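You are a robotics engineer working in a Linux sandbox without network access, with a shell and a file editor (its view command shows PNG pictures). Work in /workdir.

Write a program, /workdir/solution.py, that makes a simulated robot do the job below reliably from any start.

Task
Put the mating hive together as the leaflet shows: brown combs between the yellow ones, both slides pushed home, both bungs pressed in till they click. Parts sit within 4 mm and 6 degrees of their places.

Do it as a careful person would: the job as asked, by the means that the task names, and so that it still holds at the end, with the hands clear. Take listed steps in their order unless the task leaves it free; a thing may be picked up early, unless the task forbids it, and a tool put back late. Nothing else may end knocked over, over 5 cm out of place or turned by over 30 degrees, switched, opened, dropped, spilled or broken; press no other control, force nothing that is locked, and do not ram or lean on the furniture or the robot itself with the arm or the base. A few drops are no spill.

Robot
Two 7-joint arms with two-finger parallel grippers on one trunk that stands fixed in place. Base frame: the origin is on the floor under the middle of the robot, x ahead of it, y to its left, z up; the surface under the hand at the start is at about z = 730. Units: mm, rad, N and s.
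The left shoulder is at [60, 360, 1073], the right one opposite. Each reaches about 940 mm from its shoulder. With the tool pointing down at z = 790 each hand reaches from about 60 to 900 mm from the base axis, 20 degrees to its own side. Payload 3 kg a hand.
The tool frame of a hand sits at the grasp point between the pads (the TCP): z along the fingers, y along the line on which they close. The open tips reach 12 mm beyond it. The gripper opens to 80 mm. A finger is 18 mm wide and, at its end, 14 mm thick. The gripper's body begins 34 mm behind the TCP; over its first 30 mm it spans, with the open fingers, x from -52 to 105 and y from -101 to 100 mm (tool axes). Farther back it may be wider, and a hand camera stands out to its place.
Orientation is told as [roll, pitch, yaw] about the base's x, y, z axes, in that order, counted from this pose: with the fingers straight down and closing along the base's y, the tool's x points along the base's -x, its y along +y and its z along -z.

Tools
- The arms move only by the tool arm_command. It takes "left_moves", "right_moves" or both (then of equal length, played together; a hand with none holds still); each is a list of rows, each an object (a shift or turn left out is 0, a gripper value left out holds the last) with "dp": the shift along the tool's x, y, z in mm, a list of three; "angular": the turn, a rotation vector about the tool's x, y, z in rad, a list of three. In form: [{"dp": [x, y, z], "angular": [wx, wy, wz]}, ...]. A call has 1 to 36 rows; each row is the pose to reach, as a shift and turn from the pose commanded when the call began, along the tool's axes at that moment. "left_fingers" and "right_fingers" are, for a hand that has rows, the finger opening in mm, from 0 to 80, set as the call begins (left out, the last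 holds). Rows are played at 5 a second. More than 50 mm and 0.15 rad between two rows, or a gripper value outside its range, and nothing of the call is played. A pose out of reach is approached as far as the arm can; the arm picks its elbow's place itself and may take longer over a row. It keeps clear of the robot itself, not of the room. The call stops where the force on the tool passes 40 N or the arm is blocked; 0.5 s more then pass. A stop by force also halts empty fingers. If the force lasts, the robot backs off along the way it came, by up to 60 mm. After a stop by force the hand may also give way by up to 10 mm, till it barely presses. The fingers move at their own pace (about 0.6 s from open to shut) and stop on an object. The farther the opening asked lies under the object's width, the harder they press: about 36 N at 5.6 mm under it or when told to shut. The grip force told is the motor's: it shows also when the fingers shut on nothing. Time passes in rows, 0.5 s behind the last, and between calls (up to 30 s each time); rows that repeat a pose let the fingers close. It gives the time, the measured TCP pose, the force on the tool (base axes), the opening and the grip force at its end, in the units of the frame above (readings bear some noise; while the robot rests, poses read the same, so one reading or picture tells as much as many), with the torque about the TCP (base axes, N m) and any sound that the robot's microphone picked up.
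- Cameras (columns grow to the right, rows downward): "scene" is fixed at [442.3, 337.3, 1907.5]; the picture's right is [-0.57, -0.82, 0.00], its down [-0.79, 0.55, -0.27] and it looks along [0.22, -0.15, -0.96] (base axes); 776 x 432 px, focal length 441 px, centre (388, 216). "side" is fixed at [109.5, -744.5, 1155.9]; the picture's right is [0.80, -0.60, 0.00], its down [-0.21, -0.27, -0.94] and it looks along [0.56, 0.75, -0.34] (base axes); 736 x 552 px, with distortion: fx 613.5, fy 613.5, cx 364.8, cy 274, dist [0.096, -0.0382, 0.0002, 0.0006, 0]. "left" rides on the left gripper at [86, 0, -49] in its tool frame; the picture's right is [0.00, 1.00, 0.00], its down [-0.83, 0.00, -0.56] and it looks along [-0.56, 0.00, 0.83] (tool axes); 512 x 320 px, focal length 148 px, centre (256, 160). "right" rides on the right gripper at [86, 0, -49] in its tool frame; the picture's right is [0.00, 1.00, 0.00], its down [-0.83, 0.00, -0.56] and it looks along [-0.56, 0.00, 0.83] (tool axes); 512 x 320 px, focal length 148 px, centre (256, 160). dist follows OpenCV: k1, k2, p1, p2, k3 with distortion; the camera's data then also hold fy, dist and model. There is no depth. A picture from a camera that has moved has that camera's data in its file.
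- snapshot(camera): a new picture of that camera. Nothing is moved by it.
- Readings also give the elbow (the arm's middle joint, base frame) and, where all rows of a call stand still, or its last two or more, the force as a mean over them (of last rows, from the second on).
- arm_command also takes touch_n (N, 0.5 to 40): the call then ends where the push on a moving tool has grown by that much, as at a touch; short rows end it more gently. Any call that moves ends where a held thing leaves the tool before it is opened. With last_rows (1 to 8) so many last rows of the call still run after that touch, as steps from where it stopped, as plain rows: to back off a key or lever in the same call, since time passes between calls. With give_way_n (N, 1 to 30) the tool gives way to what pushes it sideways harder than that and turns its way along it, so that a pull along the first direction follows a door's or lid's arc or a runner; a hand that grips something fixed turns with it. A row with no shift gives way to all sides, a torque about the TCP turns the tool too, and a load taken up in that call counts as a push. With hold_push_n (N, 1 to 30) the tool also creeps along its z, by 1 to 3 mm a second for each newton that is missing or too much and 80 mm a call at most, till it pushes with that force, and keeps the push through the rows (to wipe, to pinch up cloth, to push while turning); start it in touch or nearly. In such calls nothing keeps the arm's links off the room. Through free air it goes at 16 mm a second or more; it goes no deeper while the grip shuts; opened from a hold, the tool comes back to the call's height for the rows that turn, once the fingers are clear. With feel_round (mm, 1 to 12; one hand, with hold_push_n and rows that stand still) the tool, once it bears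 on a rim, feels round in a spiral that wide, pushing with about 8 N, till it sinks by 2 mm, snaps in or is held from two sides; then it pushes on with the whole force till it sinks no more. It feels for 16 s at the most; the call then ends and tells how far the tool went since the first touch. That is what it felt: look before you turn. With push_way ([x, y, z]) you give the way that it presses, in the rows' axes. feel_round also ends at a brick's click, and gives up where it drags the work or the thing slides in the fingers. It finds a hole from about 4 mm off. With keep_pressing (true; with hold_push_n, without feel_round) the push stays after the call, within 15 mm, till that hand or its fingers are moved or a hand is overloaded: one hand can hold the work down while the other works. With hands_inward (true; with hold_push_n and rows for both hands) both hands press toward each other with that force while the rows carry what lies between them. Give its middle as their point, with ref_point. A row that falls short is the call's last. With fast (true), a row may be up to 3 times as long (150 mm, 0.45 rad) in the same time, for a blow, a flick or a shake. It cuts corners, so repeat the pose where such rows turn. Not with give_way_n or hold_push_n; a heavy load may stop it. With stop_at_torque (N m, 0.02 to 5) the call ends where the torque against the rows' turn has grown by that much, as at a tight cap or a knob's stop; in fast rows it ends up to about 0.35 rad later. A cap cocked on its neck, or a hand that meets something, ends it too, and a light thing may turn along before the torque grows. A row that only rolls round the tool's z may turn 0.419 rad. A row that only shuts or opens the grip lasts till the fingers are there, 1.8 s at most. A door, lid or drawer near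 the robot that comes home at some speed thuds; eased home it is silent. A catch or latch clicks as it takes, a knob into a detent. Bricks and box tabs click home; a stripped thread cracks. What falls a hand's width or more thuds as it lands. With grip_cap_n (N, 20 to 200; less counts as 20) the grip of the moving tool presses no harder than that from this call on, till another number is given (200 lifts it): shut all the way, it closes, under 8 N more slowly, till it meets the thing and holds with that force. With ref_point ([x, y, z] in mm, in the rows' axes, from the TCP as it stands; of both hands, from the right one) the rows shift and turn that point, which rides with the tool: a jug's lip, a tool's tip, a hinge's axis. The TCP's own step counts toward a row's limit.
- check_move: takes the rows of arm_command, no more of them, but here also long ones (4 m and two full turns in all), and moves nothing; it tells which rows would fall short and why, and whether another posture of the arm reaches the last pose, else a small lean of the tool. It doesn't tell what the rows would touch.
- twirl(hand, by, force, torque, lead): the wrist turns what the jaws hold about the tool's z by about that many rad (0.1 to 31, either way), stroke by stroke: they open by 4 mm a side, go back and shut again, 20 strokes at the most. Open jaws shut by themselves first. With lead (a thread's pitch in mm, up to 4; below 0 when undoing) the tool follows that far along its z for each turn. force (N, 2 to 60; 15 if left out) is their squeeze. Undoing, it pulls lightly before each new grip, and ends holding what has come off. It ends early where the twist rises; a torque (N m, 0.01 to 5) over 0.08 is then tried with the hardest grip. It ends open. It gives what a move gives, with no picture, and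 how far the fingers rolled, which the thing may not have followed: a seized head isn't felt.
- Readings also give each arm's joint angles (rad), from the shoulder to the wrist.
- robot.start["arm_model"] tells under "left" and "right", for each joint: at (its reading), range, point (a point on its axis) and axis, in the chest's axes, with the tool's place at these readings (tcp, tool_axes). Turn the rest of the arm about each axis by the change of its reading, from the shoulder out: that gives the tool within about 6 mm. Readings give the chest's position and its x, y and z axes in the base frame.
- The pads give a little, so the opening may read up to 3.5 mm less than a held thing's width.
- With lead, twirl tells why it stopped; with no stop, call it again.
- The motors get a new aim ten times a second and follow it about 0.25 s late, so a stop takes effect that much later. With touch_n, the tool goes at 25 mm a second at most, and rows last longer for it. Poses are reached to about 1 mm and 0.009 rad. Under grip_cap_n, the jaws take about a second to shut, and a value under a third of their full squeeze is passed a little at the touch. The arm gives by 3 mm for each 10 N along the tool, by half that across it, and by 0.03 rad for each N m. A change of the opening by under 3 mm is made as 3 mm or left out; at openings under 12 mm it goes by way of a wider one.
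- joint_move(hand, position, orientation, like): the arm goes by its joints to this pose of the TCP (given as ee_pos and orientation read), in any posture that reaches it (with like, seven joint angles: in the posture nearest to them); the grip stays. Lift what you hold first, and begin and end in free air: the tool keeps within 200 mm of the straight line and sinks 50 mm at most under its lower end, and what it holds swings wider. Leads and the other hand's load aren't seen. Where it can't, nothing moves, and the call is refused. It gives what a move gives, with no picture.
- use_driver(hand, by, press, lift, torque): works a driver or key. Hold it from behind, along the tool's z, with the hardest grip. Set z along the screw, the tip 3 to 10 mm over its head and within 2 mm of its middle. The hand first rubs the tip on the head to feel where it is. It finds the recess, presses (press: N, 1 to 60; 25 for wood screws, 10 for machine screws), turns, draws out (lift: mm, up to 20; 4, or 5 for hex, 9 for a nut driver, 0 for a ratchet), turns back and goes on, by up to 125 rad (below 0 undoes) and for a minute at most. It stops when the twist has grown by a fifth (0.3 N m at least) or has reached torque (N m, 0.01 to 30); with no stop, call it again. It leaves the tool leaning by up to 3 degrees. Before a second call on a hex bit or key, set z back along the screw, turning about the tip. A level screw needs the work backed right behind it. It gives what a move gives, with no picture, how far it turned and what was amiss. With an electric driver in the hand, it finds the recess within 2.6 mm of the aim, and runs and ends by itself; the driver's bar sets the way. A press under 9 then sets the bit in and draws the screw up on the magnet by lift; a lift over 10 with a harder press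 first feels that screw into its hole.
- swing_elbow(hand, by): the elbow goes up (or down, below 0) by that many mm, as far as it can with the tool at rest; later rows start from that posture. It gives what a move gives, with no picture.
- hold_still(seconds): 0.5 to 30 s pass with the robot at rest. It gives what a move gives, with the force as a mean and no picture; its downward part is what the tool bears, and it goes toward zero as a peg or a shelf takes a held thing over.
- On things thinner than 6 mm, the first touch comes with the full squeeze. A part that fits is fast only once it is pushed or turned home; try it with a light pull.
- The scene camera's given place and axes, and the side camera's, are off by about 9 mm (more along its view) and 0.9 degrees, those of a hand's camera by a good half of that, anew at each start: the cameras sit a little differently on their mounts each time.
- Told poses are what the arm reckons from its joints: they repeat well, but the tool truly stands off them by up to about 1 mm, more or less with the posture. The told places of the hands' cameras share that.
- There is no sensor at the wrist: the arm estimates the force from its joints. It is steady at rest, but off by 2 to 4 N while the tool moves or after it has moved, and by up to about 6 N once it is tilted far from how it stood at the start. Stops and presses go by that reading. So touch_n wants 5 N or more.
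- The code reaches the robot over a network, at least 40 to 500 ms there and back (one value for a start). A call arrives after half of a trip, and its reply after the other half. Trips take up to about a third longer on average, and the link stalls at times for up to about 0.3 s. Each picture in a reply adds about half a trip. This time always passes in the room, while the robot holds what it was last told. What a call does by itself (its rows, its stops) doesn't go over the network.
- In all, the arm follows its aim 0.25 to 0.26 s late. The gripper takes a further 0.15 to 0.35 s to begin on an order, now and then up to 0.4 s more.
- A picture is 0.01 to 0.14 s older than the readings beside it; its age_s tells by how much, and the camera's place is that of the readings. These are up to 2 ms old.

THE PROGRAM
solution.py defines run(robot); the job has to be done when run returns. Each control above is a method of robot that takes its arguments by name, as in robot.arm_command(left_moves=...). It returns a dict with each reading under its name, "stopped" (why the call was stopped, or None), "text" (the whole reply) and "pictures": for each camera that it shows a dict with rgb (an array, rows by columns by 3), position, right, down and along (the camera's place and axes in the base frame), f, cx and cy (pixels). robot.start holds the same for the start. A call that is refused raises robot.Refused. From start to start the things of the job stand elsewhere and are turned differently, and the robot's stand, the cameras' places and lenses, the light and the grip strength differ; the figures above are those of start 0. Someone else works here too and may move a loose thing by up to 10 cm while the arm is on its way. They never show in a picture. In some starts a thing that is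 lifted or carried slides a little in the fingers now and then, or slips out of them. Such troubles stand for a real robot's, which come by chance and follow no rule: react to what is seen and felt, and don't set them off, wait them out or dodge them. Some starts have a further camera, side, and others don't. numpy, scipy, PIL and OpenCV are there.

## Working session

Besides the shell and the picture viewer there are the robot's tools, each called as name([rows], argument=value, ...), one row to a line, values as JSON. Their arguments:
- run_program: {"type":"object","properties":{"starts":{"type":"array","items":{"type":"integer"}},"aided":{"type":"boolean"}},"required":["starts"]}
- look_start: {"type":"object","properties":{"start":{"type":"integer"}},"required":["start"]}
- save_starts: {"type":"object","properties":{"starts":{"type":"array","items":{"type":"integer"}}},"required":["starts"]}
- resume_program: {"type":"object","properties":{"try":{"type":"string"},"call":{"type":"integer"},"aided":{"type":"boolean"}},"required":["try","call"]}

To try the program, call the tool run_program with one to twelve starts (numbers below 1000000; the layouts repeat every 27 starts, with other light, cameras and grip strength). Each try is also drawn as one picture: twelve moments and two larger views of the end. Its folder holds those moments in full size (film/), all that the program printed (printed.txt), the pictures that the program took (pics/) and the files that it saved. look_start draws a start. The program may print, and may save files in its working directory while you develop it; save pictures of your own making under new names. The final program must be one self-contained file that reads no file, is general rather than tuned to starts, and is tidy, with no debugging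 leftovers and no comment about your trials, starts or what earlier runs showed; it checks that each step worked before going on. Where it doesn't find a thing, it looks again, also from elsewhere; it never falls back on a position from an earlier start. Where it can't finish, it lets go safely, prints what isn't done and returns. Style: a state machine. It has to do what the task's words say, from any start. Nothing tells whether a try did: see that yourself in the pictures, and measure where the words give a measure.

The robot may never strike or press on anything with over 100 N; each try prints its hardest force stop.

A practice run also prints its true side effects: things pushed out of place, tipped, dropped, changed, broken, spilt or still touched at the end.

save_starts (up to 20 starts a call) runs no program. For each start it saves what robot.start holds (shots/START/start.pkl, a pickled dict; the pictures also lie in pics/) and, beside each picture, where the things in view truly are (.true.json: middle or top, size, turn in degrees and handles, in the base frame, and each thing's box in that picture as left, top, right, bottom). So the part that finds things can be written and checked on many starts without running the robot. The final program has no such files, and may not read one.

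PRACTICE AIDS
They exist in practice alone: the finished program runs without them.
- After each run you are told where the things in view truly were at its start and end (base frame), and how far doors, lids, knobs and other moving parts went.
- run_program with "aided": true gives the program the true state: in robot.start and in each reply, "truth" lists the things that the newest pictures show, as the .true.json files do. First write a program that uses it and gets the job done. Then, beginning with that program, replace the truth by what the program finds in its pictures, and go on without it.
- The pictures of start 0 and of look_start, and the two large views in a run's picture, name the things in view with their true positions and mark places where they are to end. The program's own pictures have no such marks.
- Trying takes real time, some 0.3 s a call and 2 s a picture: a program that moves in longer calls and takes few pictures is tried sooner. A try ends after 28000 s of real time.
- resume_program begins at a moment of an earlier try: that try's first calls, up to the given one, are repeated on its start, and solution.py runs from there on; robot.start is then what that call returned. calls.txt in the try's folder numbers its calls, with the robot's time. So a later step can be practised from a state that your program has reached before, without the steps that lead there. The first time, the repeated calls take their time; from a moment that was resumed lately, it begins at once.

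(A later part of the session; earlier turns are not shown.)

```bash
cd /workdir && cat src/f_plan.py
```

```text
# ------------------------------------------------------------------ planning

@dataclass(eq=False)
class Grip:
    """The tool's pose in a thing's frame, the thing's width there, and how wide the fingers come to it.

    A canted grip takes a plate at a slant, and the jaws turn the plate in line as it is lifted."""
    pose: np.ndarray
    width: float
    opening: float
    cost: float
    cant: float = 0.0

    @cached_property
    def taking(self):
        return self.pose @ turn("x", self.cant)

    @cached_property
    def corners(self):
        """The corners of the open hand, in the thing's frame."""
        return np.vstack([apply(pose, shape.corners) for shape, pose in hand_bodies(self.pose, self.opening)])


Transfer = namedtuple("Transfer", "thing hand grip place track", defaults=[None])
Pull = namedtuple("Pull", "thing hand point press way")
Push = namedtuple("Push", "thing hand poke")
FLIPS = (np.eye(4), HALF_TURN)
HOVER = 70.0
TIPS = {"gate": -76, "bung": 17}  # How far out of an attitude of rest a part can be let go, to tip into it.
SLOT_WAYS = {"rack": ((108, 0), [(9, 2)]), "block": ((30, 0), [(20, 14)])}


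class Place:
    """Where a thing is to go: a pose on a host (or on the bench), and the way in as shifts from it.

    A plain number stands for a shift outward.  The catches are the stretches on which the thing could snag.
    A thing that is let go leaning tips into the settled pose."""

    def __init__(self, host, pose, way=(10, 0), catches=(), outward=UP, settled=None):
        self.host, self.pose, self.catches = host, pose, catches
        self.settled = pose if settled is None else settled
        self.outward = np.array(outward, float)
        self.way = [self.outward * offset if np.isscalar(offset) else np.array(offset, float) for offset in way]

    def at(self, offset=(0, 0, 0)):
        return (self.host.pose if self.host else np.eye(4)) @ shift(*offset) @ self.pose

    def miss(self, pose):
        """How far out of this place a thing at that pose is, and how far to the side of the way in."""
        offset = (self.host.pose[:3, :3].T if self.host else np.eye(3)) @ (pose - self.at())[:3, 3]
        return offset @ self.outward, offset - offset @ self.outward * self.outward


def present_place(thing):
    """The place in which a thing stands, for putting it back."""
    if not thing.host:
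        return Place(None, thing.pose)
    return Place(thing.host, inverse(thing.host.pose) @ thing.pose, *SLOT_WAYS[thing.host.kind])


def pinch(x, y, tip, yaw, tilt):
    """The tool pose that has the fingers' lowest corner at that height."""
    angle = np.radians(tilt)
    return tool_pose(x, y, tip + 12.6 * np.cos(angle) + 9.5 * abs(np.sin(angle)), yaw, tilt)


def poking(point, way, tool):
    """The pose, turned like tool, at which shut fingertips that come that way touch the point."""
    edge = apply(tool, [9.5 * np.clip(10 * tool[:3, 0] @ way, -1, 1), 0, 12])
    return shift(*(point - edge)) @ tool


def fan(x, y, tip, yaw, width, opening, tilts=(0, 10, 20, 30), cost=0.0):
    """Grips from above, with the hand tilted either way."""
    return [Grip(pinch(x, y, tip, yaw + side, way * tilt), width, opening, cost + 0.5 * (tilt / 30) ** 2)
            for tilt in tilts for way in (1, -1)[:1 + (tilt > 0)] for side in (0, 180)]


def slanted(x, z, lean, width, opening, cost=0.0, turned=np.eye(4)):
    """The two grips that close along y, with the hand leaning by that angle."""
    return [Grip(turned @ tool_pose(x, 0, z, 0, lean) @ flip, width, opening, cost) for flip in FLIPS]


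def round_rim(half, height, width, opening, inset=8, sides=30):
    """Grips on the two faces of a plate, all round its rim."""
    grips = []
    for y, z in set(itertools.product((-1, 0, 1), repeat=2)) - {(0, 0)}:
        depth, spread = (inset, 60) if y and z else (inset - 4, sides)
        anchor = shift(0, y * (half - depth), height / 2 + z * (height / 2 - depth)) @ turn("x", np.degrees(np.arctan2(-y, z)))
        for lean in range(-spread, spread + 1, 15):
            grips += slanted(0, 0, lean, width, opening, abs(lean) / 100, anchor @ turn("z", 90))
    return grips


def canted(grips, *angles):
    return [replace(grip, cost=grip.cost + angle / 30, cant=way * angle) for grip in grips for angle in angles for way in (-1, 1)]


def by_lugs():
    """Grips on a lug of a frame that lies flat."""
    return [grip for end in (-1, 1) for face in (-1, 1) for lean, out, up in ((20, 64.5, 7.6), (30, 65.5, 8.2), (40, 66.2, 8.3))
            for grip in slanted(0, 0, end * lean, 10, 26, lean / 60,
                                shift(face * up, end * out, 87) @ turn("y", 90 * face) @ turn("z", -90))]


GRIPS = {
    "body": [grip for y in (-62, 62) for x in (-88, -45, 0, 36, 90) for grip in fan(x, y, 88, 0, 14, 36, (0, 15), abs(x) / 200)],
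    "floor": [Grip(tool_pose(0, -24.5, 17, 90, tilt), 22.6, 45, (tilt - 22) / 20) for tilt in (22, 27)]
    + fan(0, -20.5, 4, 90, 22.6, 45, (0,), 1.0),
    "gate": [grip for lean in (5, 15, 25, 35, 45, 55, 70, 90, 110)
             for grip in slanted(-18.5, 70 if lean < 30 else 67, lean, 15.2, 34, 0.5 * ((lean - 25) / 30) ** 2)]
    + [replace(grip, pose=turn("y", -90) @ grip.pose) for grip in fan(65.5, 0, 3.5, 90, 17, 34, (0, 12, 24, 34), 2)],
    "grid": fan(0, 0, 82, 90, 3.8, 24),
    "feeder": fan(0, 0, 78, 0, 8, 30, (0, 8, 16, 24)),
    "comb": fan(0, 0, 77, 90, 16, 28, (0, 10, 20, 28, 35)) + fan(0, 0, 83, 90, 16, 22.5, cost=1.0),
    "foundation": fan(0, 0, 85.5, 90, 16, 28, (0, 10, 20, 28, 35)) + fan(0, 0, 85.5, 90, 16, 22.5, cost=1.0),
    "crown": fan(0, 0, 11.5, 0, 14.6, 40) + fan(0, 0, 11.5, 90, 54, 78, cost=0.2),
    "bung": [grip for yaw in range(0, 180, 30) for grip in fan(0, 0, 10.5, yaw, 33.6, 56, (0, 15, 28))],
    "roof": fan(0, 0, 70, 0, 17.6, 42, (0, 10, 20, 30)),
}
# For a part that has fallen over: further grips, and the attitudes in which it can rest halfway to upright.
RESCUES = {
    "gate": ([grip for x, z, opening in ((0, 58, 76), (0, 64, 68), (5, 28, 70)) for lean in range(-132, 130, 12)
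              for grip in slanted(x, z, lean, 59.6, opening, (76 - opening) / 20)]
             + [replace(grip, cost=grip.cost + 1) for grip in round_rim(29.8, 74, 4, 26)], [turn("y", GATE_RESTS[1])]),
    "grid": (round_rim(54, 104, 3.8, 26, 10), [turn("x", 90), turn("x", -90), turn("x", 180)]),
    "feeder": (round_rim(51, 98.4, 46.2, 68, 12) + [grip for way in (-1, 1) for lean in (36, 42, 50)
                                                    for grip in slanted(way * 3, 92, way * lean, 8, 28)],
               [turn("x", 90), turn("x", -90)]),
    "bung": ([grip for yaw in range(0, 360, 30) for lean in (42, 48, 62, 75, 90, 105, 120, 133)
              for grip in slanted(0, 0, lean, 33.6, 56, 0, shift(z=16 if lean < 90 else 7) @ turn("z", yaw)
                                  @ turn("y", -lean) @ shift(z=3) @ turn("y", lean))]
             + [grip for yaw in range(0, 180, 15) for grip in fan(0, 0, 13, yaw, 33.6, 44, (0, 20), 1.0)], [turn("y", 90)]),
    **dict.fromkeys(FRAMES, (round_rim(50, 92, 15.4, 32) + by_lugs() + fan(0, 0, 87.5, 90, 16, 26, cost=1.0),
                             [turn("x", 82.4), turn("x", -82.4)])),
}
CANTED = {"grid": canted(round_rim(54, 104, 3.8, 32, 11, 45), 20, 32, 44),
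          "feeder": canted(round_rim(51, 98.4, 46.2, 78, 11, 45), 20, 28),
          **dict.fromkeys(FRAMES, canted(round_rim(50, 92, 15.4, 46, 11, 45), 20, 30, 40))}
# Where shut fingertips can push a part home, in the axes of its host and from its origin, and at what cost.
POKES = {"floor": [(poking(np.array([x, y, z]), np.array([0, 1, 0]), tool_pose(0, 0, 0, 90 + yaw, tilt) @ flip),
                    abs(x) / 50 + abs(yaw) / 40 + abs(tilt - 28) / 30)
                   for x, y, z in ((0, -30.7, 11), (-50, -7.3, 9), (50, -7.3, 9))
                   for yaw in (0, -20, 20) for tilt in (16, 28, 36) for flip in FLIPS],
         "bung": [(poking(22.4 * UP, -UP, tool_pose(0, 0, 0, yaw, tilt)), abs(tilt) / 40)
                  for yaw in range(0, 360, 30) for tilt in (0, -15, 15, -28, 28)]}


def gap(one, pose, other, other_pose, limit):
    """The distance between two shapes, or the limit if they are farther apart."""
    relative = inverse(other_pose) @ pose
    if np.linalg.norm(apply(relative, one.middle) - other.middle) > one.radius + other.radius + limit:
        return limit
    least = limit
    for source, target, T in ((one, other, relative), (other, one, inverse(relative))):
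        points = apply(T, source.shell)
        points = points[((points > target.low - limit - 4) & (points < target.high + limit + 4)).all(1)]
        if not len(points):
            break
        least = min(least, target.distance(points).min())
    return least


def shape_clear(shape, pose, things, margin):
    return all(gap(shape, pose, thing.shape, thing.pose, margin) >= margin for thing in things)


def bench_clear(shape, pose, margin):
    if apply(pose, shape.corners)[:, 2].min() > TABLE + margin:
        return True
    x, _, z = apply(pose, np.vstack([shape.corners, shape.shell])).T
    return not ((z < TABLE + margin) & (x > Planner.edge - margin - 4)).any()


def hand_clear(hand, tool, opening, things, margin=0.5):
    """Whether the fingers keep that margin from the bench and the things, and the arm a wider one."""
    for shape, pose in hand_bodies(tool, opening):
        room = margin if shape is FINGER else margin + 2.5
        if not (bench_clear(shape, pose, room) and shape_clear(shape, pose, things, room)):
            return False
    centres, radii = Posture(hand, tool).balls()
    return all((thing.shape.distance(apply(inverse(thing.pose), centres)) > radii + margin).all()
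               for thing in things if apply(thing.pose, thing.shape.corners)[:, 2].max() > (centres[:, 2] - radii).min())


def effort(hand, *tools):
    """The worst strain in these poses; infinite if the arm can't take one of them."""
    worst = 0.0
    for tool in tools:
        posture = tool[2, 2] < -0.3 and Posture(hand, tool)
        if not (posture and posture.feasible):
            return np.inf
        worst = max(worst, posture.strain)
    return worst


def winding(hand, start, end):
    """By how many degrees the wrist turns between two poses."""
    return abs(Posture(hand, end).twist - Posture(hand, start).twist)


def above(tool, height):
    """The pose from which a hand comes down to this one; a tilted hand goes the last bit along its fingers."""
    steep = tool[2, 2] > -0.75 or abs(tool[2, 1]) > 0.15
    return shift(z=height) @ tool @ shift(z=-20 if steep else -7 * (tool[2, 2] > -0.97))


def shaft_clear(hand, tool, opening, things):
    """Whether a hand can come down to this pose."""
    shaft = [tool] + [above(tool, z) for z in (2, 10, 20, 40, HOVER, 110)]
    return all(hand_clear(hand, pose, opening, things) for pose in shaft)


def letting_go(thing, grip, place):
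    """The opening at which a hand lets go."""
    return grip.width + 4 if thing.kind in FRAMES and place.host else grip.opening


def family(thing, things):
    """A thing with all that it carries."""
    return [thing] + [member for guest in things if guest.host is thing for member in family(guest, things)]


def without(things, *unwanted):
    return [thing for thing in things if thing not in unwanted]


class Planner:
    """Finds ways to move one thing, with all that it carries, among the others."""

    edge = -np.inf  # The x of the bench's near edge, as the survey has found it.

    def __init__(self, thing, things, fallen=False, pose=None):
        grips, attitudes = RESCUES[thing.kind] if fallen else ([], [])
        self.thing, self.grips, self.tip = thing, GRIPS[thing.kind] + grips, TIPS.get(thing.kind, 0) * fallen
        self.attitudes = attitudes + [turn("y", GATE_RESTS[0] if thing.kind == "gate" else 0)]
        self.pose, self.things, self.members = thing.pose if pose is None else pose, things, family(thing, things)
        self.others, self.canted = without(things, *self.members), CANTED.get(thing.kind, []) * (fallen and not thing.host)

    def copies(self, pose):
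        """The thing and its guests as they would stand with the thing at that pose."""
        moved, copies = pose @ inverse(self.thing.pose), {}
        for member in self.members:
            copies[member] = Thing(member.kind, moved @ member.pose, host=copies.get(member.host))
        return list(copies.values())

    def options(self, poses, among=None):
        """The hands and grips whose arm can hold the thing in all these poses, easiest first."""
        if among is None:
            among = [(1.5 * self.thing.failed_grips.count((hand, grip)), hand, grip) for hand in HANDS for grip in self.grips]
        lowest = min(poses, key=lambda pose: pose[2, 3])[2]
        rated = [(max(cost, grip.cost + effort(hand, *(pose @ grip.pose for pose in poses))), hand, grip)
                 for cost, hand, grip in among if (grip.corners @ lowest[:3]).min() + lowest[3] > TABLE]
        return sorted((option for option in rated if option[0] < np.inf), key=lambda option: option[0])

    def takes(self, pose, among=None):
        return self.options([pose, shift(z=HOVER) @ pose], among)

    @cached_property
    def holds(self):
        """The hands and grips whose arm can reach the thing where it is."""
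        tools = [(grip, self.pose @ grip.taking) for grip in self.canted]
        rated = [(grip.cost + effort(hand, tool, above(tool, HOVER)) + 1.5 * self.thing.failed_grips.count((hand, grip)), hand, grip)
                 for grip, tool in tools for hand in HANDS if tool[2, 2] < -0.3]
        return self.takes(self.pose) + [option for option in rated if option[0] < np.inf]

    def puts(self, place, among=None):
        return self.options([place.at(offset) for offset in place.way], among)

    def can_take(self, hand, grip, pose):
        return shaft_clear(hand, pose @ grip.taking, grip.opening, self.others + self.copies(pose))

    def can_put(self, hand, grip, place):
        end = place.at(place.way[-1])
        shares = () if place.settled is place.pose else (0.2, 0.4, 0.6)
        falling = [Thing(self.thing.kind, between(place.pose, place.settled, share)) for share in shares]
        if self.thing.kind == "gate" and place.host and place.host.kind == "body" and (grip.pose @ CAMERA)[0, 3] > 0:
            return False  # The wall would hide the gate from the hand's camera.
        return (shaft_clear(hand, end @ grip.pose, letting_go(self.thing, grip, place), self.others + self.copies(end) + falling)
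                and all(hand_clear(hand, place.at(offset) @ grip.pose, grip.width, self.others) for offset in place.way))

    def way_free(self, place):
        """Whether the thing itself has room on its way in."""
        hive = place.host and (place.host.host or place.host)
        strangers = without(self.others, *family(hive, self.others)) if hive else self.others
        return all(shape_clear(member.shape, member.pose, strangers, 3 if place.host else 14)
< truncated lines 289-439 >
...[where[..., 1], where[..., 0]].min(-1)
        return room.ravel()

    def trail(self, node):
        """The nodes from the start to that one."""
        nodes = [node]
        while self.previous[nodes[-1]] >= 0:
            nodes.append(self.previous[nodes[-1]])
        return nodes[::-1]

    def path(self, node):
        stands = np.vstack([self.here, self.nodes[self.trail(node)[1:] or [node]]])
        stands[:, 2] = np.unwrap(stands[:, 2], period=360)
        for _ in range(3):
            stands[1:-1] = (stands[:-2] + stands[1:-1] + stands[2:]) / 3
        return [on_table(*stand) for stand in stands]


def towed(thing, point, way):
    """The poses through which a thing slides when that point of it is moved along the way; a heavy one swings round."""
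    poses, count = [thing.pose], int(np.linalg.norm(way) / 18) + 1
    for k in range(count):
        pivot = point + way * k / count
        arm = (pivot - apply(poses[-1], thing.shape.middle)) * [1, 1, 0] * (thing.kind == "roof")
        angle = np.cross(arm, way / count)[2] / (arm @ arm + 0.6 * thing.shape.radius ** 2)
        poses.append(shift(*way / count) @ about(pivot, turn("z", np.degrees(angle))) @ poses[-1])
    return poses


class Slider(Planner):
    """Finds ways to press on a thing that can't be gripped where it lies, and to slide it to where it can."""

    def top(self, offset):
        """The point on top of the thing, over that offset from its middle."""
        sky = apply(self.pose, self.thing.shape.middle + offset) + 300 * UP
        return sky - self.thing.shape.cast(apply(inverse(self.pose), sky), -self.pose[2:3, :3])[0][0] * UP

    def is_free(self, poses, margin):
        """Whether the thing keeps that margin on the way, or gets no nearer to those that it is close to."""
        for other in self.others:
            gaps = [gap(self.thing.shape, pose, other.shape, other.pose, margin) for pose in poses]
            if min(gaps) < gaps[0] - 1.5:
                return False
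        return True

    def press(self, point, way):
        """The easiest way to go that way with shut fingertips on that point, or None."""
        presses = [pinch(*point + 10 * UP, yaw, tilt) for yaw in range(0, 360, 15) for tilt in (0, 12, -12, 24, -24, 36, -36, 45)]
        rated = [(effort(hand, press, shift(z=HOVER) @ press, shift(*way) @ press) + 1 + press[2, 2], hand, press)
                 for hand in HANDS for press in presses]
        for cost, hand, press in sorted(rated, key=lambda option: option[0])[:90]:
            tools = (shift(*way * share - 10 * UP) @ press for share in np.linspace(0, 1, int(np.linalg.norm(way) / 18) + 2))
            if (cost < 1.5 and shaft_clear(hand, press, 0, self.others + self.members)
                    and all(hand_clear(hand, tool, 0, self.others) for tool in tools)):
                return Pull(self.thing, hand, point, press, way)
        return None

    def draw_in(self, places):
        """A slide along its ridge that brings the roof within reach of a grip, else as near as it can, or None."""
        ways = [(length / 20 + abs(along) / 60, self.top([along, 0, 0]), apply(turn("z", heading), [length, 0, 0]))
                for along in (0, -70, 70, -120, 120) for heading in range(105, 256, 25) for length in range(20, 161, 20)]
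        nearest, best = self.thing.middle[0] - 25, None
        for _, point, way in sorted(ways, key=lambda way: way[0]) if any(self.endings(places)) and not self.thing.host else ():
            *_, end = poses = towed(self.thing, point, way)
            pull = shape_clear(self.thing.shape, end, self.others, 12) and self.is_free(poses, 12) and self.press(point, way)
            if pull and all(Planner(self.thing, self.things, pose=shift(x=x) @ end).direct(places) for x in (0, 15)):
                return pull
            if pull and end[0, 3] < nearest:
                nearest, best = end[0, 3], pull
        return best

    def fetch(self, places):
        """The first leg of a slide that brings a fallen part to where it can be set up again, or None."""
        thing, stages = self.thing, self.stages(places)
        point = self.top([0, 0, 41 * (thing.kind in FRAMES)])  # A frame is pressed on its top bar.
        if thing.host or thing.kind == "bung" or not (stages[1:] and stages[1] and TABLE < point[2] < TABLE + 75):
            return None
        here, flat = thing.middle * [1, 1, 0], laid_flat(thing, self.pose)
        lanes = Lanes(here, apply(flat, thing.shape.edge_points) - here, self.others,
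                      self.edge + 24 + np.arange(0, 400, 10), np.arange(-600, 601, 10), [0])
        row, column = (lanes.nodes[:, :2] - lanes.nodes[0, :2]).round().T
        spaced = (row % 30 == 0) & (column % 30 == 0) & (lanes.room > 10) & (np.linalg.norm(lanes.nodes - here, axis=1) > 15)
        goals = [node for node in np.argsort(lanes.cost) if spaced[node]
                 and (np.minimum(np.maximum.accumulate(rooms := lanes.room[lanes.trail(node)]), 3) < rooms + 2).all()]
        inland = [node for node in goals if row[node] > 30 and thing.kind != "grid"]
        for goal in inland[:8] + [node for node in goals if row[node] == 0][:10] + inland[8:80:4]:
            if all(self.recover(shift(*lanes.nodes[goal] - here + (x, 0, 0)) @ flat, stages) for x in (0, 4)):
                ways = [pose[:3, 3] * [1, 1, 0] - here for pose in lanes.path(goal)[:1:-1]]
                legs = (self.press(point, way) for way in ways[::2] if self.is_free(towed(thing, point, way), 4))
                if pull := next(filter(None, legs), None):
                    return pull
        return None


def route(hand, start, end, opening, things, load=None):
    """A path up from start, across and down to end that is clear, for a load (in the tool's frame) too."""
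    def free(tool):
        return ((load is None or shape_clear(load.shape, tool @ load.pose, things, 8)
                 and apply(tool @ load.pose, load.shape.corners)[:, 2].min() > TABLE + 5)
                and Posture(hand, tool).stretch < FULL_STRETCH + 2 and hand_clear(hand, tool, opening, things, 8))

    level = max(start[2, 3], end[2, 3])
    for rise in range(0, 260, 20):
        ends = [within_reach(hand, shift(z=level + rise - pose[2, 3]) @ pose) for pose in (start, end)]
        line = [ends[0]] + sweep(hand, *ends)
        for bulge in (0, 45, 90)[:1 + 2 * (len(line) > 6)]:
            path = [shift(x=-bulge * np.sin(np.pi * k / (len(line) - 1))) @ tool for k, tool in enumerate(line)]
            if all(free(path[k]) for k in np.argsort(np.arange(len(path)) * 0.618 % 1)):
                return path + [end]
    return None


def awkwardness(x, y, yaw, step):
    """How badly the body stands for that step.  The slides need room in front of it, the rest wants it near."""
    depth = x - (815 if step.kind in ("floor", "gate") else 730)
    return (depth / 45) ** 2 + ((y + 15) / 60) ** 2 + (wrap(yaw + 90) / 20) ** 2


class Stands(Lanes):
    """Where on the bench the body can be slid to, and by which way."""

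    def __init__(self, body, things):
        self.body, self.planner = body, Planner(body, things)
        outline = np.vstack([apply(member.pose, member.shape.edge_points[::3]) for member in self.planner.copies(np.eye(4))])
        outline = outline[(outline[:, 2] < 20) & ((abs(outline[:, :2]) > (135, 68)).any(1))]
        super().__init__(np.r_[body.pose[:2, 3], yaw_of(body.pose)], outline, self.planner.others,
                         np.arange(700, 1001, 10), np.arange(-260, 201, 10), np.arange(-180, 180, 5))
        self.allowed = (self.room > 9) & (self.cost > 0) & (abs(self.nodes[:, 2] + 90) <= 20)

    def carries(self, part):
        """Whether a part has fallen onto the body."""
        return part not in self.planner.members and (abs(apply(inverse(self.body.pose), part.middle)[:2]) < (136, 69)).all()

    def suits(self, node, step, part, direct):
        """Whether the step can be done with the body there, or a little off that stand."""
        for slack in ((3, 0, 0), (-3, 3, 0), (-3, -3, 0)):
            copies = self.planner.copies(on_table(*self.nodes[node] + slack))
            things = self.planner.others + copies
            if any(copy.kind == "floor" and not Planner(copy, things).push(leaflet()[0].places(copies[0])[0]) for copy in copies):
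                return False
            mover, places = Planner(part, things), step.places(next(copy for copy in copies if copy.kind == step.host))
            if part not in self.planner.members and not (mover.direct(places) if direct else mover.find(places)):
                return False
        return True

    def better(self, step, part, gain=-np.inf):
        """The first drag toward a stand that suits the step and is by that gain less awkward, or None."""
        rating = awkwardness(*self.nodes.T, step)
        goals = np.flatnonzero(self.allowed & (rating < awkwardness(*self.here, step) - gain) & (not self.carries(part)))
        goals = goals[np.argsort((rating + self.cost / 40 + np.maximum(20 - self.room, 0) / 10)[goals])]
        goal = next(itertools.chain((node for node in goals[:900] if self.suits(node, step, part, True)),
                                    (node for node in goals[:900:23] if self.suits(node, step, part, False))), None)
        return None if goal is None else self._drag(self.path(goal))

    def aside(self, step, part):
        """The first drag toward a stand that leaves a fallen part more room and still serves the step, or None."""
        distance, present = (np.hypot(*(stands[..., :2] - part.middle[:2]).T) for stands in (self.nodes, self.here))
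        goals = np.flatnonzero(self.allowed & (distance > present + 40) & (present < 300) & (not self.carries(part)))
        for goal in goals[np.argsort((self.cost / 8 - distance)[goals])][:1500:15]:
            copies = self.planner.copies(on_table(*self.nodes[goal]))
            places = step.places(next(copy for copy in copies if copy.kind == step.host))
            if any(Planner(part, self.planner.others + copies).endings(places[:4])) and (drag := self._drag(self.path(goal))):
                return drag
        return None

    def _drag(self, path):
        """The grip that takes the body farthest along the path."""
        planner, rated = self.planner, []
        for _, hand, grip in planner.takes(path[0]):
            strains = list(itertools.takewhile(lambda strain: strain < 1.3, (effort(hand, pose @ grip.pose) for pose in path)))
            if len(strains) > 1:
                rated.append((grip.cost + max(strains) - len(strains) - 3 * (len(strains) == len(path)), len(strains), hand, grip))
        for _, count, hand, grip in sorted(rated, key=lambda option: option[0]):
            if (planner.can_take(hand, grip, path[0]) and planner.can_take(hand, grip, path[count - 1])
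                    and all(hand_clear(hand, pose @ grip.pose, grip.width, planner.others, 5) for pose in path[:count:2])):
                return Transfer(self.body, hand, grip, Place(None, path[count - 1]), path[1:count])
        return None


# ---------------------------------------------------------------- the leaflet

class Step:
    """One part's place in the hive, and how far the work on it has come."""

    def __init__(self, name, kind, seat, way, *catches, host="body", outward=UP):
        self.name, self.kind, self.seat, self.way, self.catches = name, kind, seat, way, catches
        self.host, self.outward = host, outward
        self.thing, self.done, self.clicked = None, False, False
        self.plans = self.pushes = self.setbacks = 0

    def places(self, host):
        turns = {"floor": (0,), "gate": (0,), "bung": range(0, 360, 30)}.get(self.kind, (0, 180))
        return [Place(host, self.seat @ turn("z", angle), self.way, self.catches, self.outward) for angle in turns]

    def place(self):
        """The place that the step's part is nearest to."""
        return min(self.places(self.thing.host), key=lambda place: apart(place.at(), self.thing.pose)[1])

    def misses(self):
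        """How far the part is out of its place, to the side of it, and turned from it."""
        if not (self.thing and self.thing.host and self.thing.host.kind == self.host):
            return np.inf, np.inf, np.inf
        place, pose = self.place(), self.thing.pose
        out, aside = place.miss(pose)
        return out, np.linalg.norm(aside), lean_of(pose) if self.kind == "bung" else apart(place.at(), pose)[1]

    def claim(self, thing, host):
        """Takes a dropped part as this step's if it has fallen into the step's place."""
        misses = [(np.linalg.norm(place.miss(thing.pose)[1]), abs(place.miss(thing.pose)[0]), apart(place.at(), thing.pose)[1])
                  for place in self.places(host)]
        if thing.kind == self.kind and any(aside < 5 and out < 9 and angle < 16 for aside, out, angle in misses):
            self.thing, thing.host, thing.rests = thing, host, False
            self.done = self.seated()

    def entered(self):
        """Whether the part only wants a push."""
        out, aside, angle = self.misses()
        return self.kind in POKES and out < self.catches[-1][0] + 3 and aside < 5 and angle < 12

    def accept(self):
        """Notes the step as done.  All but the crown board is held in place more exactly than it can be measured."""
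        self.done = True
        if self.kind != "crown":
            self.thing.pose = self.place().at()

    def seated(self, slack=0.0):
        """Whether the part is in its place; a bung must have clicked, or be right down after the hardest pushes."""
        out, aside, angle = self.misses()
        if self.kind == "bung":
            return (self.clicked or self.pushes > 2 and out < 1.2) and max(abs(out), aside) < 5
        return (-4 < out - slack < (1.8 if self.kind == "floor" else 3.0) and angle < 5.5
                and aside - slack < {"crown": 2.2, "grid": 5.0}.get(self.kind, 3.3))


def leaflet():
    return ([Step("floor slide", "floor", shift(0, -69, 8.7), [(0, -134, 25), 134, 70, 14], (128, 119), outward=(0, -1, 0)),
             Step("entrance slide", "gate", shift(-139, 0, 16.5), [(-10, 0, 66), 62, 0], (53, 47)),
             Step("queen grid", "grid", shift(GROOVE, 0, 17), [120, 0], (94, 87)),
             Step("feeder", "feeder", shift(95.5, 0, 17), [120, 0], (108, 90))]
            + [Step(f"brown comb {k}", "comb", shift(NOTCHES[k], 0, 29), [108, 0], (14, 2)) for k in (2, 1, 3)]
            + [Step("yellow frame by the grid", "foundation", shift(NOTCHES[4], 0, 29), [108, 7.5], (14, 8)),
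               Step("yellow frame by the entrance", "foundation", shift(NOTCHES[0], 0, 29), [108, 11.5], (14, 12)),
               Step("crown board", "crown", shift(0, 0, 125), [20, 0], (3, 2))]
            + [Step(f"bung {k + 1}", "bung", shift(x, 0, 0), [22, 0], (7, 5), host="crown") for k, x in enumerate(HOLES)]
            + [Step("roof", "roof", shift(0, 0, 111.5), [52, 0], (22, 17), (14, 9))])
```

```bash
cd /workdir && sed -n 285,442p src/f_plan.py
```

```text
        """Whether the thing itself has room on its way in."""
        hive = place.host and (place.host.host or place.host)
        strangers = without(self.others, *family(hive, self.others)) if hive else self.others
        return all(shape_clear(member.shape, member.pose, strangers, 3 if place.host else 14)
                   for offset in place.way for member in self.copies(place.at(offset)))

    def beginnings(self):
        """The hands and grips that can take the thing from where it is."""
        return (option for option in self.holds if self.can_take(*option[1:], self.pose))

    def endings(self, places):
        """The hands and grips that can put the thing in one of these places."""
        found, options = set(), [(*option, place) for place in filter(self.way_free, places) for option in self.puts(place)]
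        for cost, hand, grip, place in sorted(options, key=lambda option: option[0]):
            if (hand, grip) not in found and self.can_put(hand, grip, place):
                found.add((hand, grip))
                yield cost, hand, grip

    def direct(self, places):
        """The easiest transfer with one grip to any of these places, or None."""
        can_take = lru_cache(None)(partial(self.can_take, pose=self.pose))
        options = [(cost + winding(hand, self.pose @ grip.pose, place.at() @ grip.pose) / 300, hand, grip, place)
                   for place in places if self.way_free(place) for cost, hand, grip in self.puts(place, self.holds)]
        for _, hand, grip, place in sorted(options, key=lambda option: option[0]):
            if can_take(hand, grip) and self.can_put(hand, grip, place):
                return Transfer(self.thing, hand, grip, place)
        return None

    def spots(self):
        """Groups of places in which the thing could be set down, the handiest first."""
        rests = [resting(self.thing.kind, attitude) for attitude in self.attitudes]
        if self.thing.kind == "grid":
            return ([Place(block, slot @ flip @ rest, *SLOT_WAYS["block"]) for rest in rests for flip in FLIPS]
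                    for block in self.others if block.kind == "block" for slot in BLOCK_SLOTS)
        spots = sorted(itertools.product(range(590, 760, 30), range(-320, 321, 40)),
                       key=lambda spot: np.hypot(3 * (spot[0] - 600), spot[1]))
        rests = [turn("z", yaw) @ rest for rest in rests for yaw in range(0, 360, 30)]
        return ([Place(None, on_table(x, y, 0) @ rest) for rest in rests
                 if x + apply(rest, self.thing.shape.corners)[:, 0].min() > self.edge + 30] for x, y in spots[:60])

    def arrivals(self, place):
        """A place of rest, and if there is one, the place from which the thing tips into it."""
        if not self.tip or place.pose[2, 0] > 0.5:
            return [place]
        tip, corners = turn("y", self.tip), self.thing.shape.corners
        pivot = corners[apply(place.pose @ tip, corners)[:, 2].argmin()]
        return [place, Place(None, place.pose @ about(pivot, tip), settled=place.pose)]

    def rests(self, places, beginnings=None):
        """Free places, in reach of one of these beginnings, from which one grip takes the thing to one of these places."""
        endings = list(self.endings(places[:24]))
        for group in self.spots() if endings else ():
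            rated = []
            for place in group:
                in_reach = beginnings is None or any(self.puts(arrival, beginnings) for arrival in self.arrivals(place))
                if in_reach and (place.host or self.way_free(place)):
                    options = (cost for cost, *option in self.takes(place.at(), endings)[:12] if self.can_take(*option, place.at()))
                    rated.append((next(options, np.inf), place))
            yield from (place for cost, place in sorted(rated, key=lambda pair: pair[0]) if cost < 1.8)

    def relay(self, places):
        """A transfer to a place from which the thing can be taken on, or None."""
        beginnings = list(self.beginnings())
        rests = itertools.islice(self.rests(places, beginnings), 60 if beginnings else 0)
        for place in itertools.chain.from_iterable(map(self.arrivals, rests)):
            for _, hand, grip in self.puts(place, beginnings)[:6]:
                if self.can_put(hand, grip, place):
                    return Transfer(self.thing, hand, grip, place)
        return None

    def push(self, place):
        """The easiest way to push the thing home in that place, or None."""
        seat = place.host.pose @ shift(*place.pose[:3, 3])
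        start = shift(*(max(place.miss(self.thing.pose)[0], 0) + 9) * place.host.pose[:3, :3] @ place.outward) @ seat
        rated = [(cost + effort(hand, seat @ poke, above(start @ poke, 45)), hand, poke)
                 for hand in HANDS for poke, cost in POKES[self.thing.kind]]
        for cost, hand, poke in sorted(rated, key=lambda option: option[0]):
            if (cost < np.inf and shaft_clear(hand, start @ poke, 0, self.others + [self.thing])
                    and hand_clear(hand, seat @ poke, 0, self.others)):
                return Push(self.thing, hand, inverse(place.host.pose) @ seat @ poke)
        return None

    def find(self, places):
        """The next move that brings the thing toward one of these places, or None."""
        if self.thing.kind == "roof":
            return self.direct(places) or self.relay(places) or Slider(self.thing, self.things).draw_in(places)
        return self.direct(places) or self.relay(places) or self.recover(self.pose, self.stages(places))

    def stages(self, places):
        """For a fallen thing, lists of places: from those of each, one grip takes it to those of the one before."""
        stages = [places]
        if self.thing.kind in RESCUES:
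            rescuer = Planner(self.thing, self.things, True)
            stages.append([place for rest in itertools.islice(self.rests(places), 36) for place in rescuer.arrivals(rest)])
            while self.thing.kind == "grid" and len(stages) < 4:
                stages.append(list(rescuer.rests(stages[-1])))
        return stages

    def recover(self, pose, stages):
        """A transfer by one of the further grips from that pose to as early a stage as can be, or None."""
        if len(stages) < 2 or not stages[1]:
            return None
        rescuer = Planner(self.thing, self.things, True, pose)
        if self.thing.kind == "grid":
            return next(filter(None, map(rescuer.direct, stages)), None)
        return rescuer.direct(stages[1]) or rescuer.relay(stages[1])

    def slide(self, places):
        return Slider(self.thing, self.things).fetch(places)

    def make_room(self, places, attempt):
        """A transfer that takes a loose neighbour out of the way, if that attempt then succeeds, or None."""
        things, middle = self.things, self.thing.middle
        for other in sorted(self.others, key=lambda other: np.linalg.norm(other.middle - middle))[:5]:
            built_in = other.host and other.host.kind in ("body", "crown")
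            if other.kind in PARTS and not built_in:
                mover = Planner(other, things)
                move = mover.direct([place for group in mover.spots() for place in group[::2]
                                     if np.linalg.norm(place.at()[:3, 3] - middle) > 130 + other.shape.radius][:120])
                if move and attempt(Planner(self.thing, without(things, other) + mover.copies(move.place.at())), places):
                    return move
        return None


class Lanes:
    """The ways on which an outline can be slid among other things, over a grid of stands: x, y and yaw."""

    def __init__(self, here, outline, others, *axes):
        grid = np.stack(np.meshgrid(*axes, indexing="ij"), -1)
        self.here, self.nodes, self.room = here, grid.reshape(-1, 3), self._room(grid, outline, others)
        toll = 1 + (np.maximum(24 - self.room, 0) / 6) ** 3 + np.maximum(self.nodes[:, 0] - 890, 0) / 15
        index, links = np.arange(len(self.nodes)).reshape(grid.shape[:3]), []
        for step in list(itertools.product((-1, 0, 1), repeat=3))[:13]:
            a, b = index.ravel(), np.roll(index, step, (0, 1, 2)).ravel()
            near = (abs(self.nodes[a, :2] - self.nodes[b, :2]) <= 10.1).all(1) & (abs(step[2]) < len(axes[2]))
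            links.append(np.c_[a, b, np.linalg.norm(step) * (toll[a] + toll[b]) / 2][near])
        a, b, length = np.vstack(links).T
        start = np.argmin(np.hypot(*(self.nodes[:, :2] - here[:2]).T) + abs(wrap(self.nodes[:, 2] - here[2])))
        graph = csr_matrix((length, (a.astype(int), b.astype(int))), shape=(len(toll), len(toll)))
        self.cost, self.previous = dijkstra(graph, False, start, return_predecessors=True)

    @staticmethod
    def _room(grid, outline, others):
        """For each stand, the distance between the outline and the nearest other thing."""
        def cells(points):
            return np.clip((points[..., :2] - (400, -800)) / 2, 0, 799).round().astype(np.int32)

        free = np.ones((800, 800), np.uint8)
        for thing in others:
            cv2.fillConvexPoly(free, cv2.convexHull(cells(apply(thing.pose, thing.shape.corners))), 0)
        distance = 2 * (cv2.distanceTransform(free, cv2.DIST_L2, 5) - cv2.distanceTransform(1 - free, cv2.DIST_L2, 5))
        room = np.zeros(grid.shape[:3])
        for k, yaw in enumerate(grid[0, 0, :, 2]):
            where = cells(grid[:, :, k, None, :2] + apply(turn("z", yaw), outline)[:, :2])
            room[:, :, k] = distance[where[..., 1], where[..., 0]].min(-1)
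        return room.ravel()

    def trail(self, node):
```

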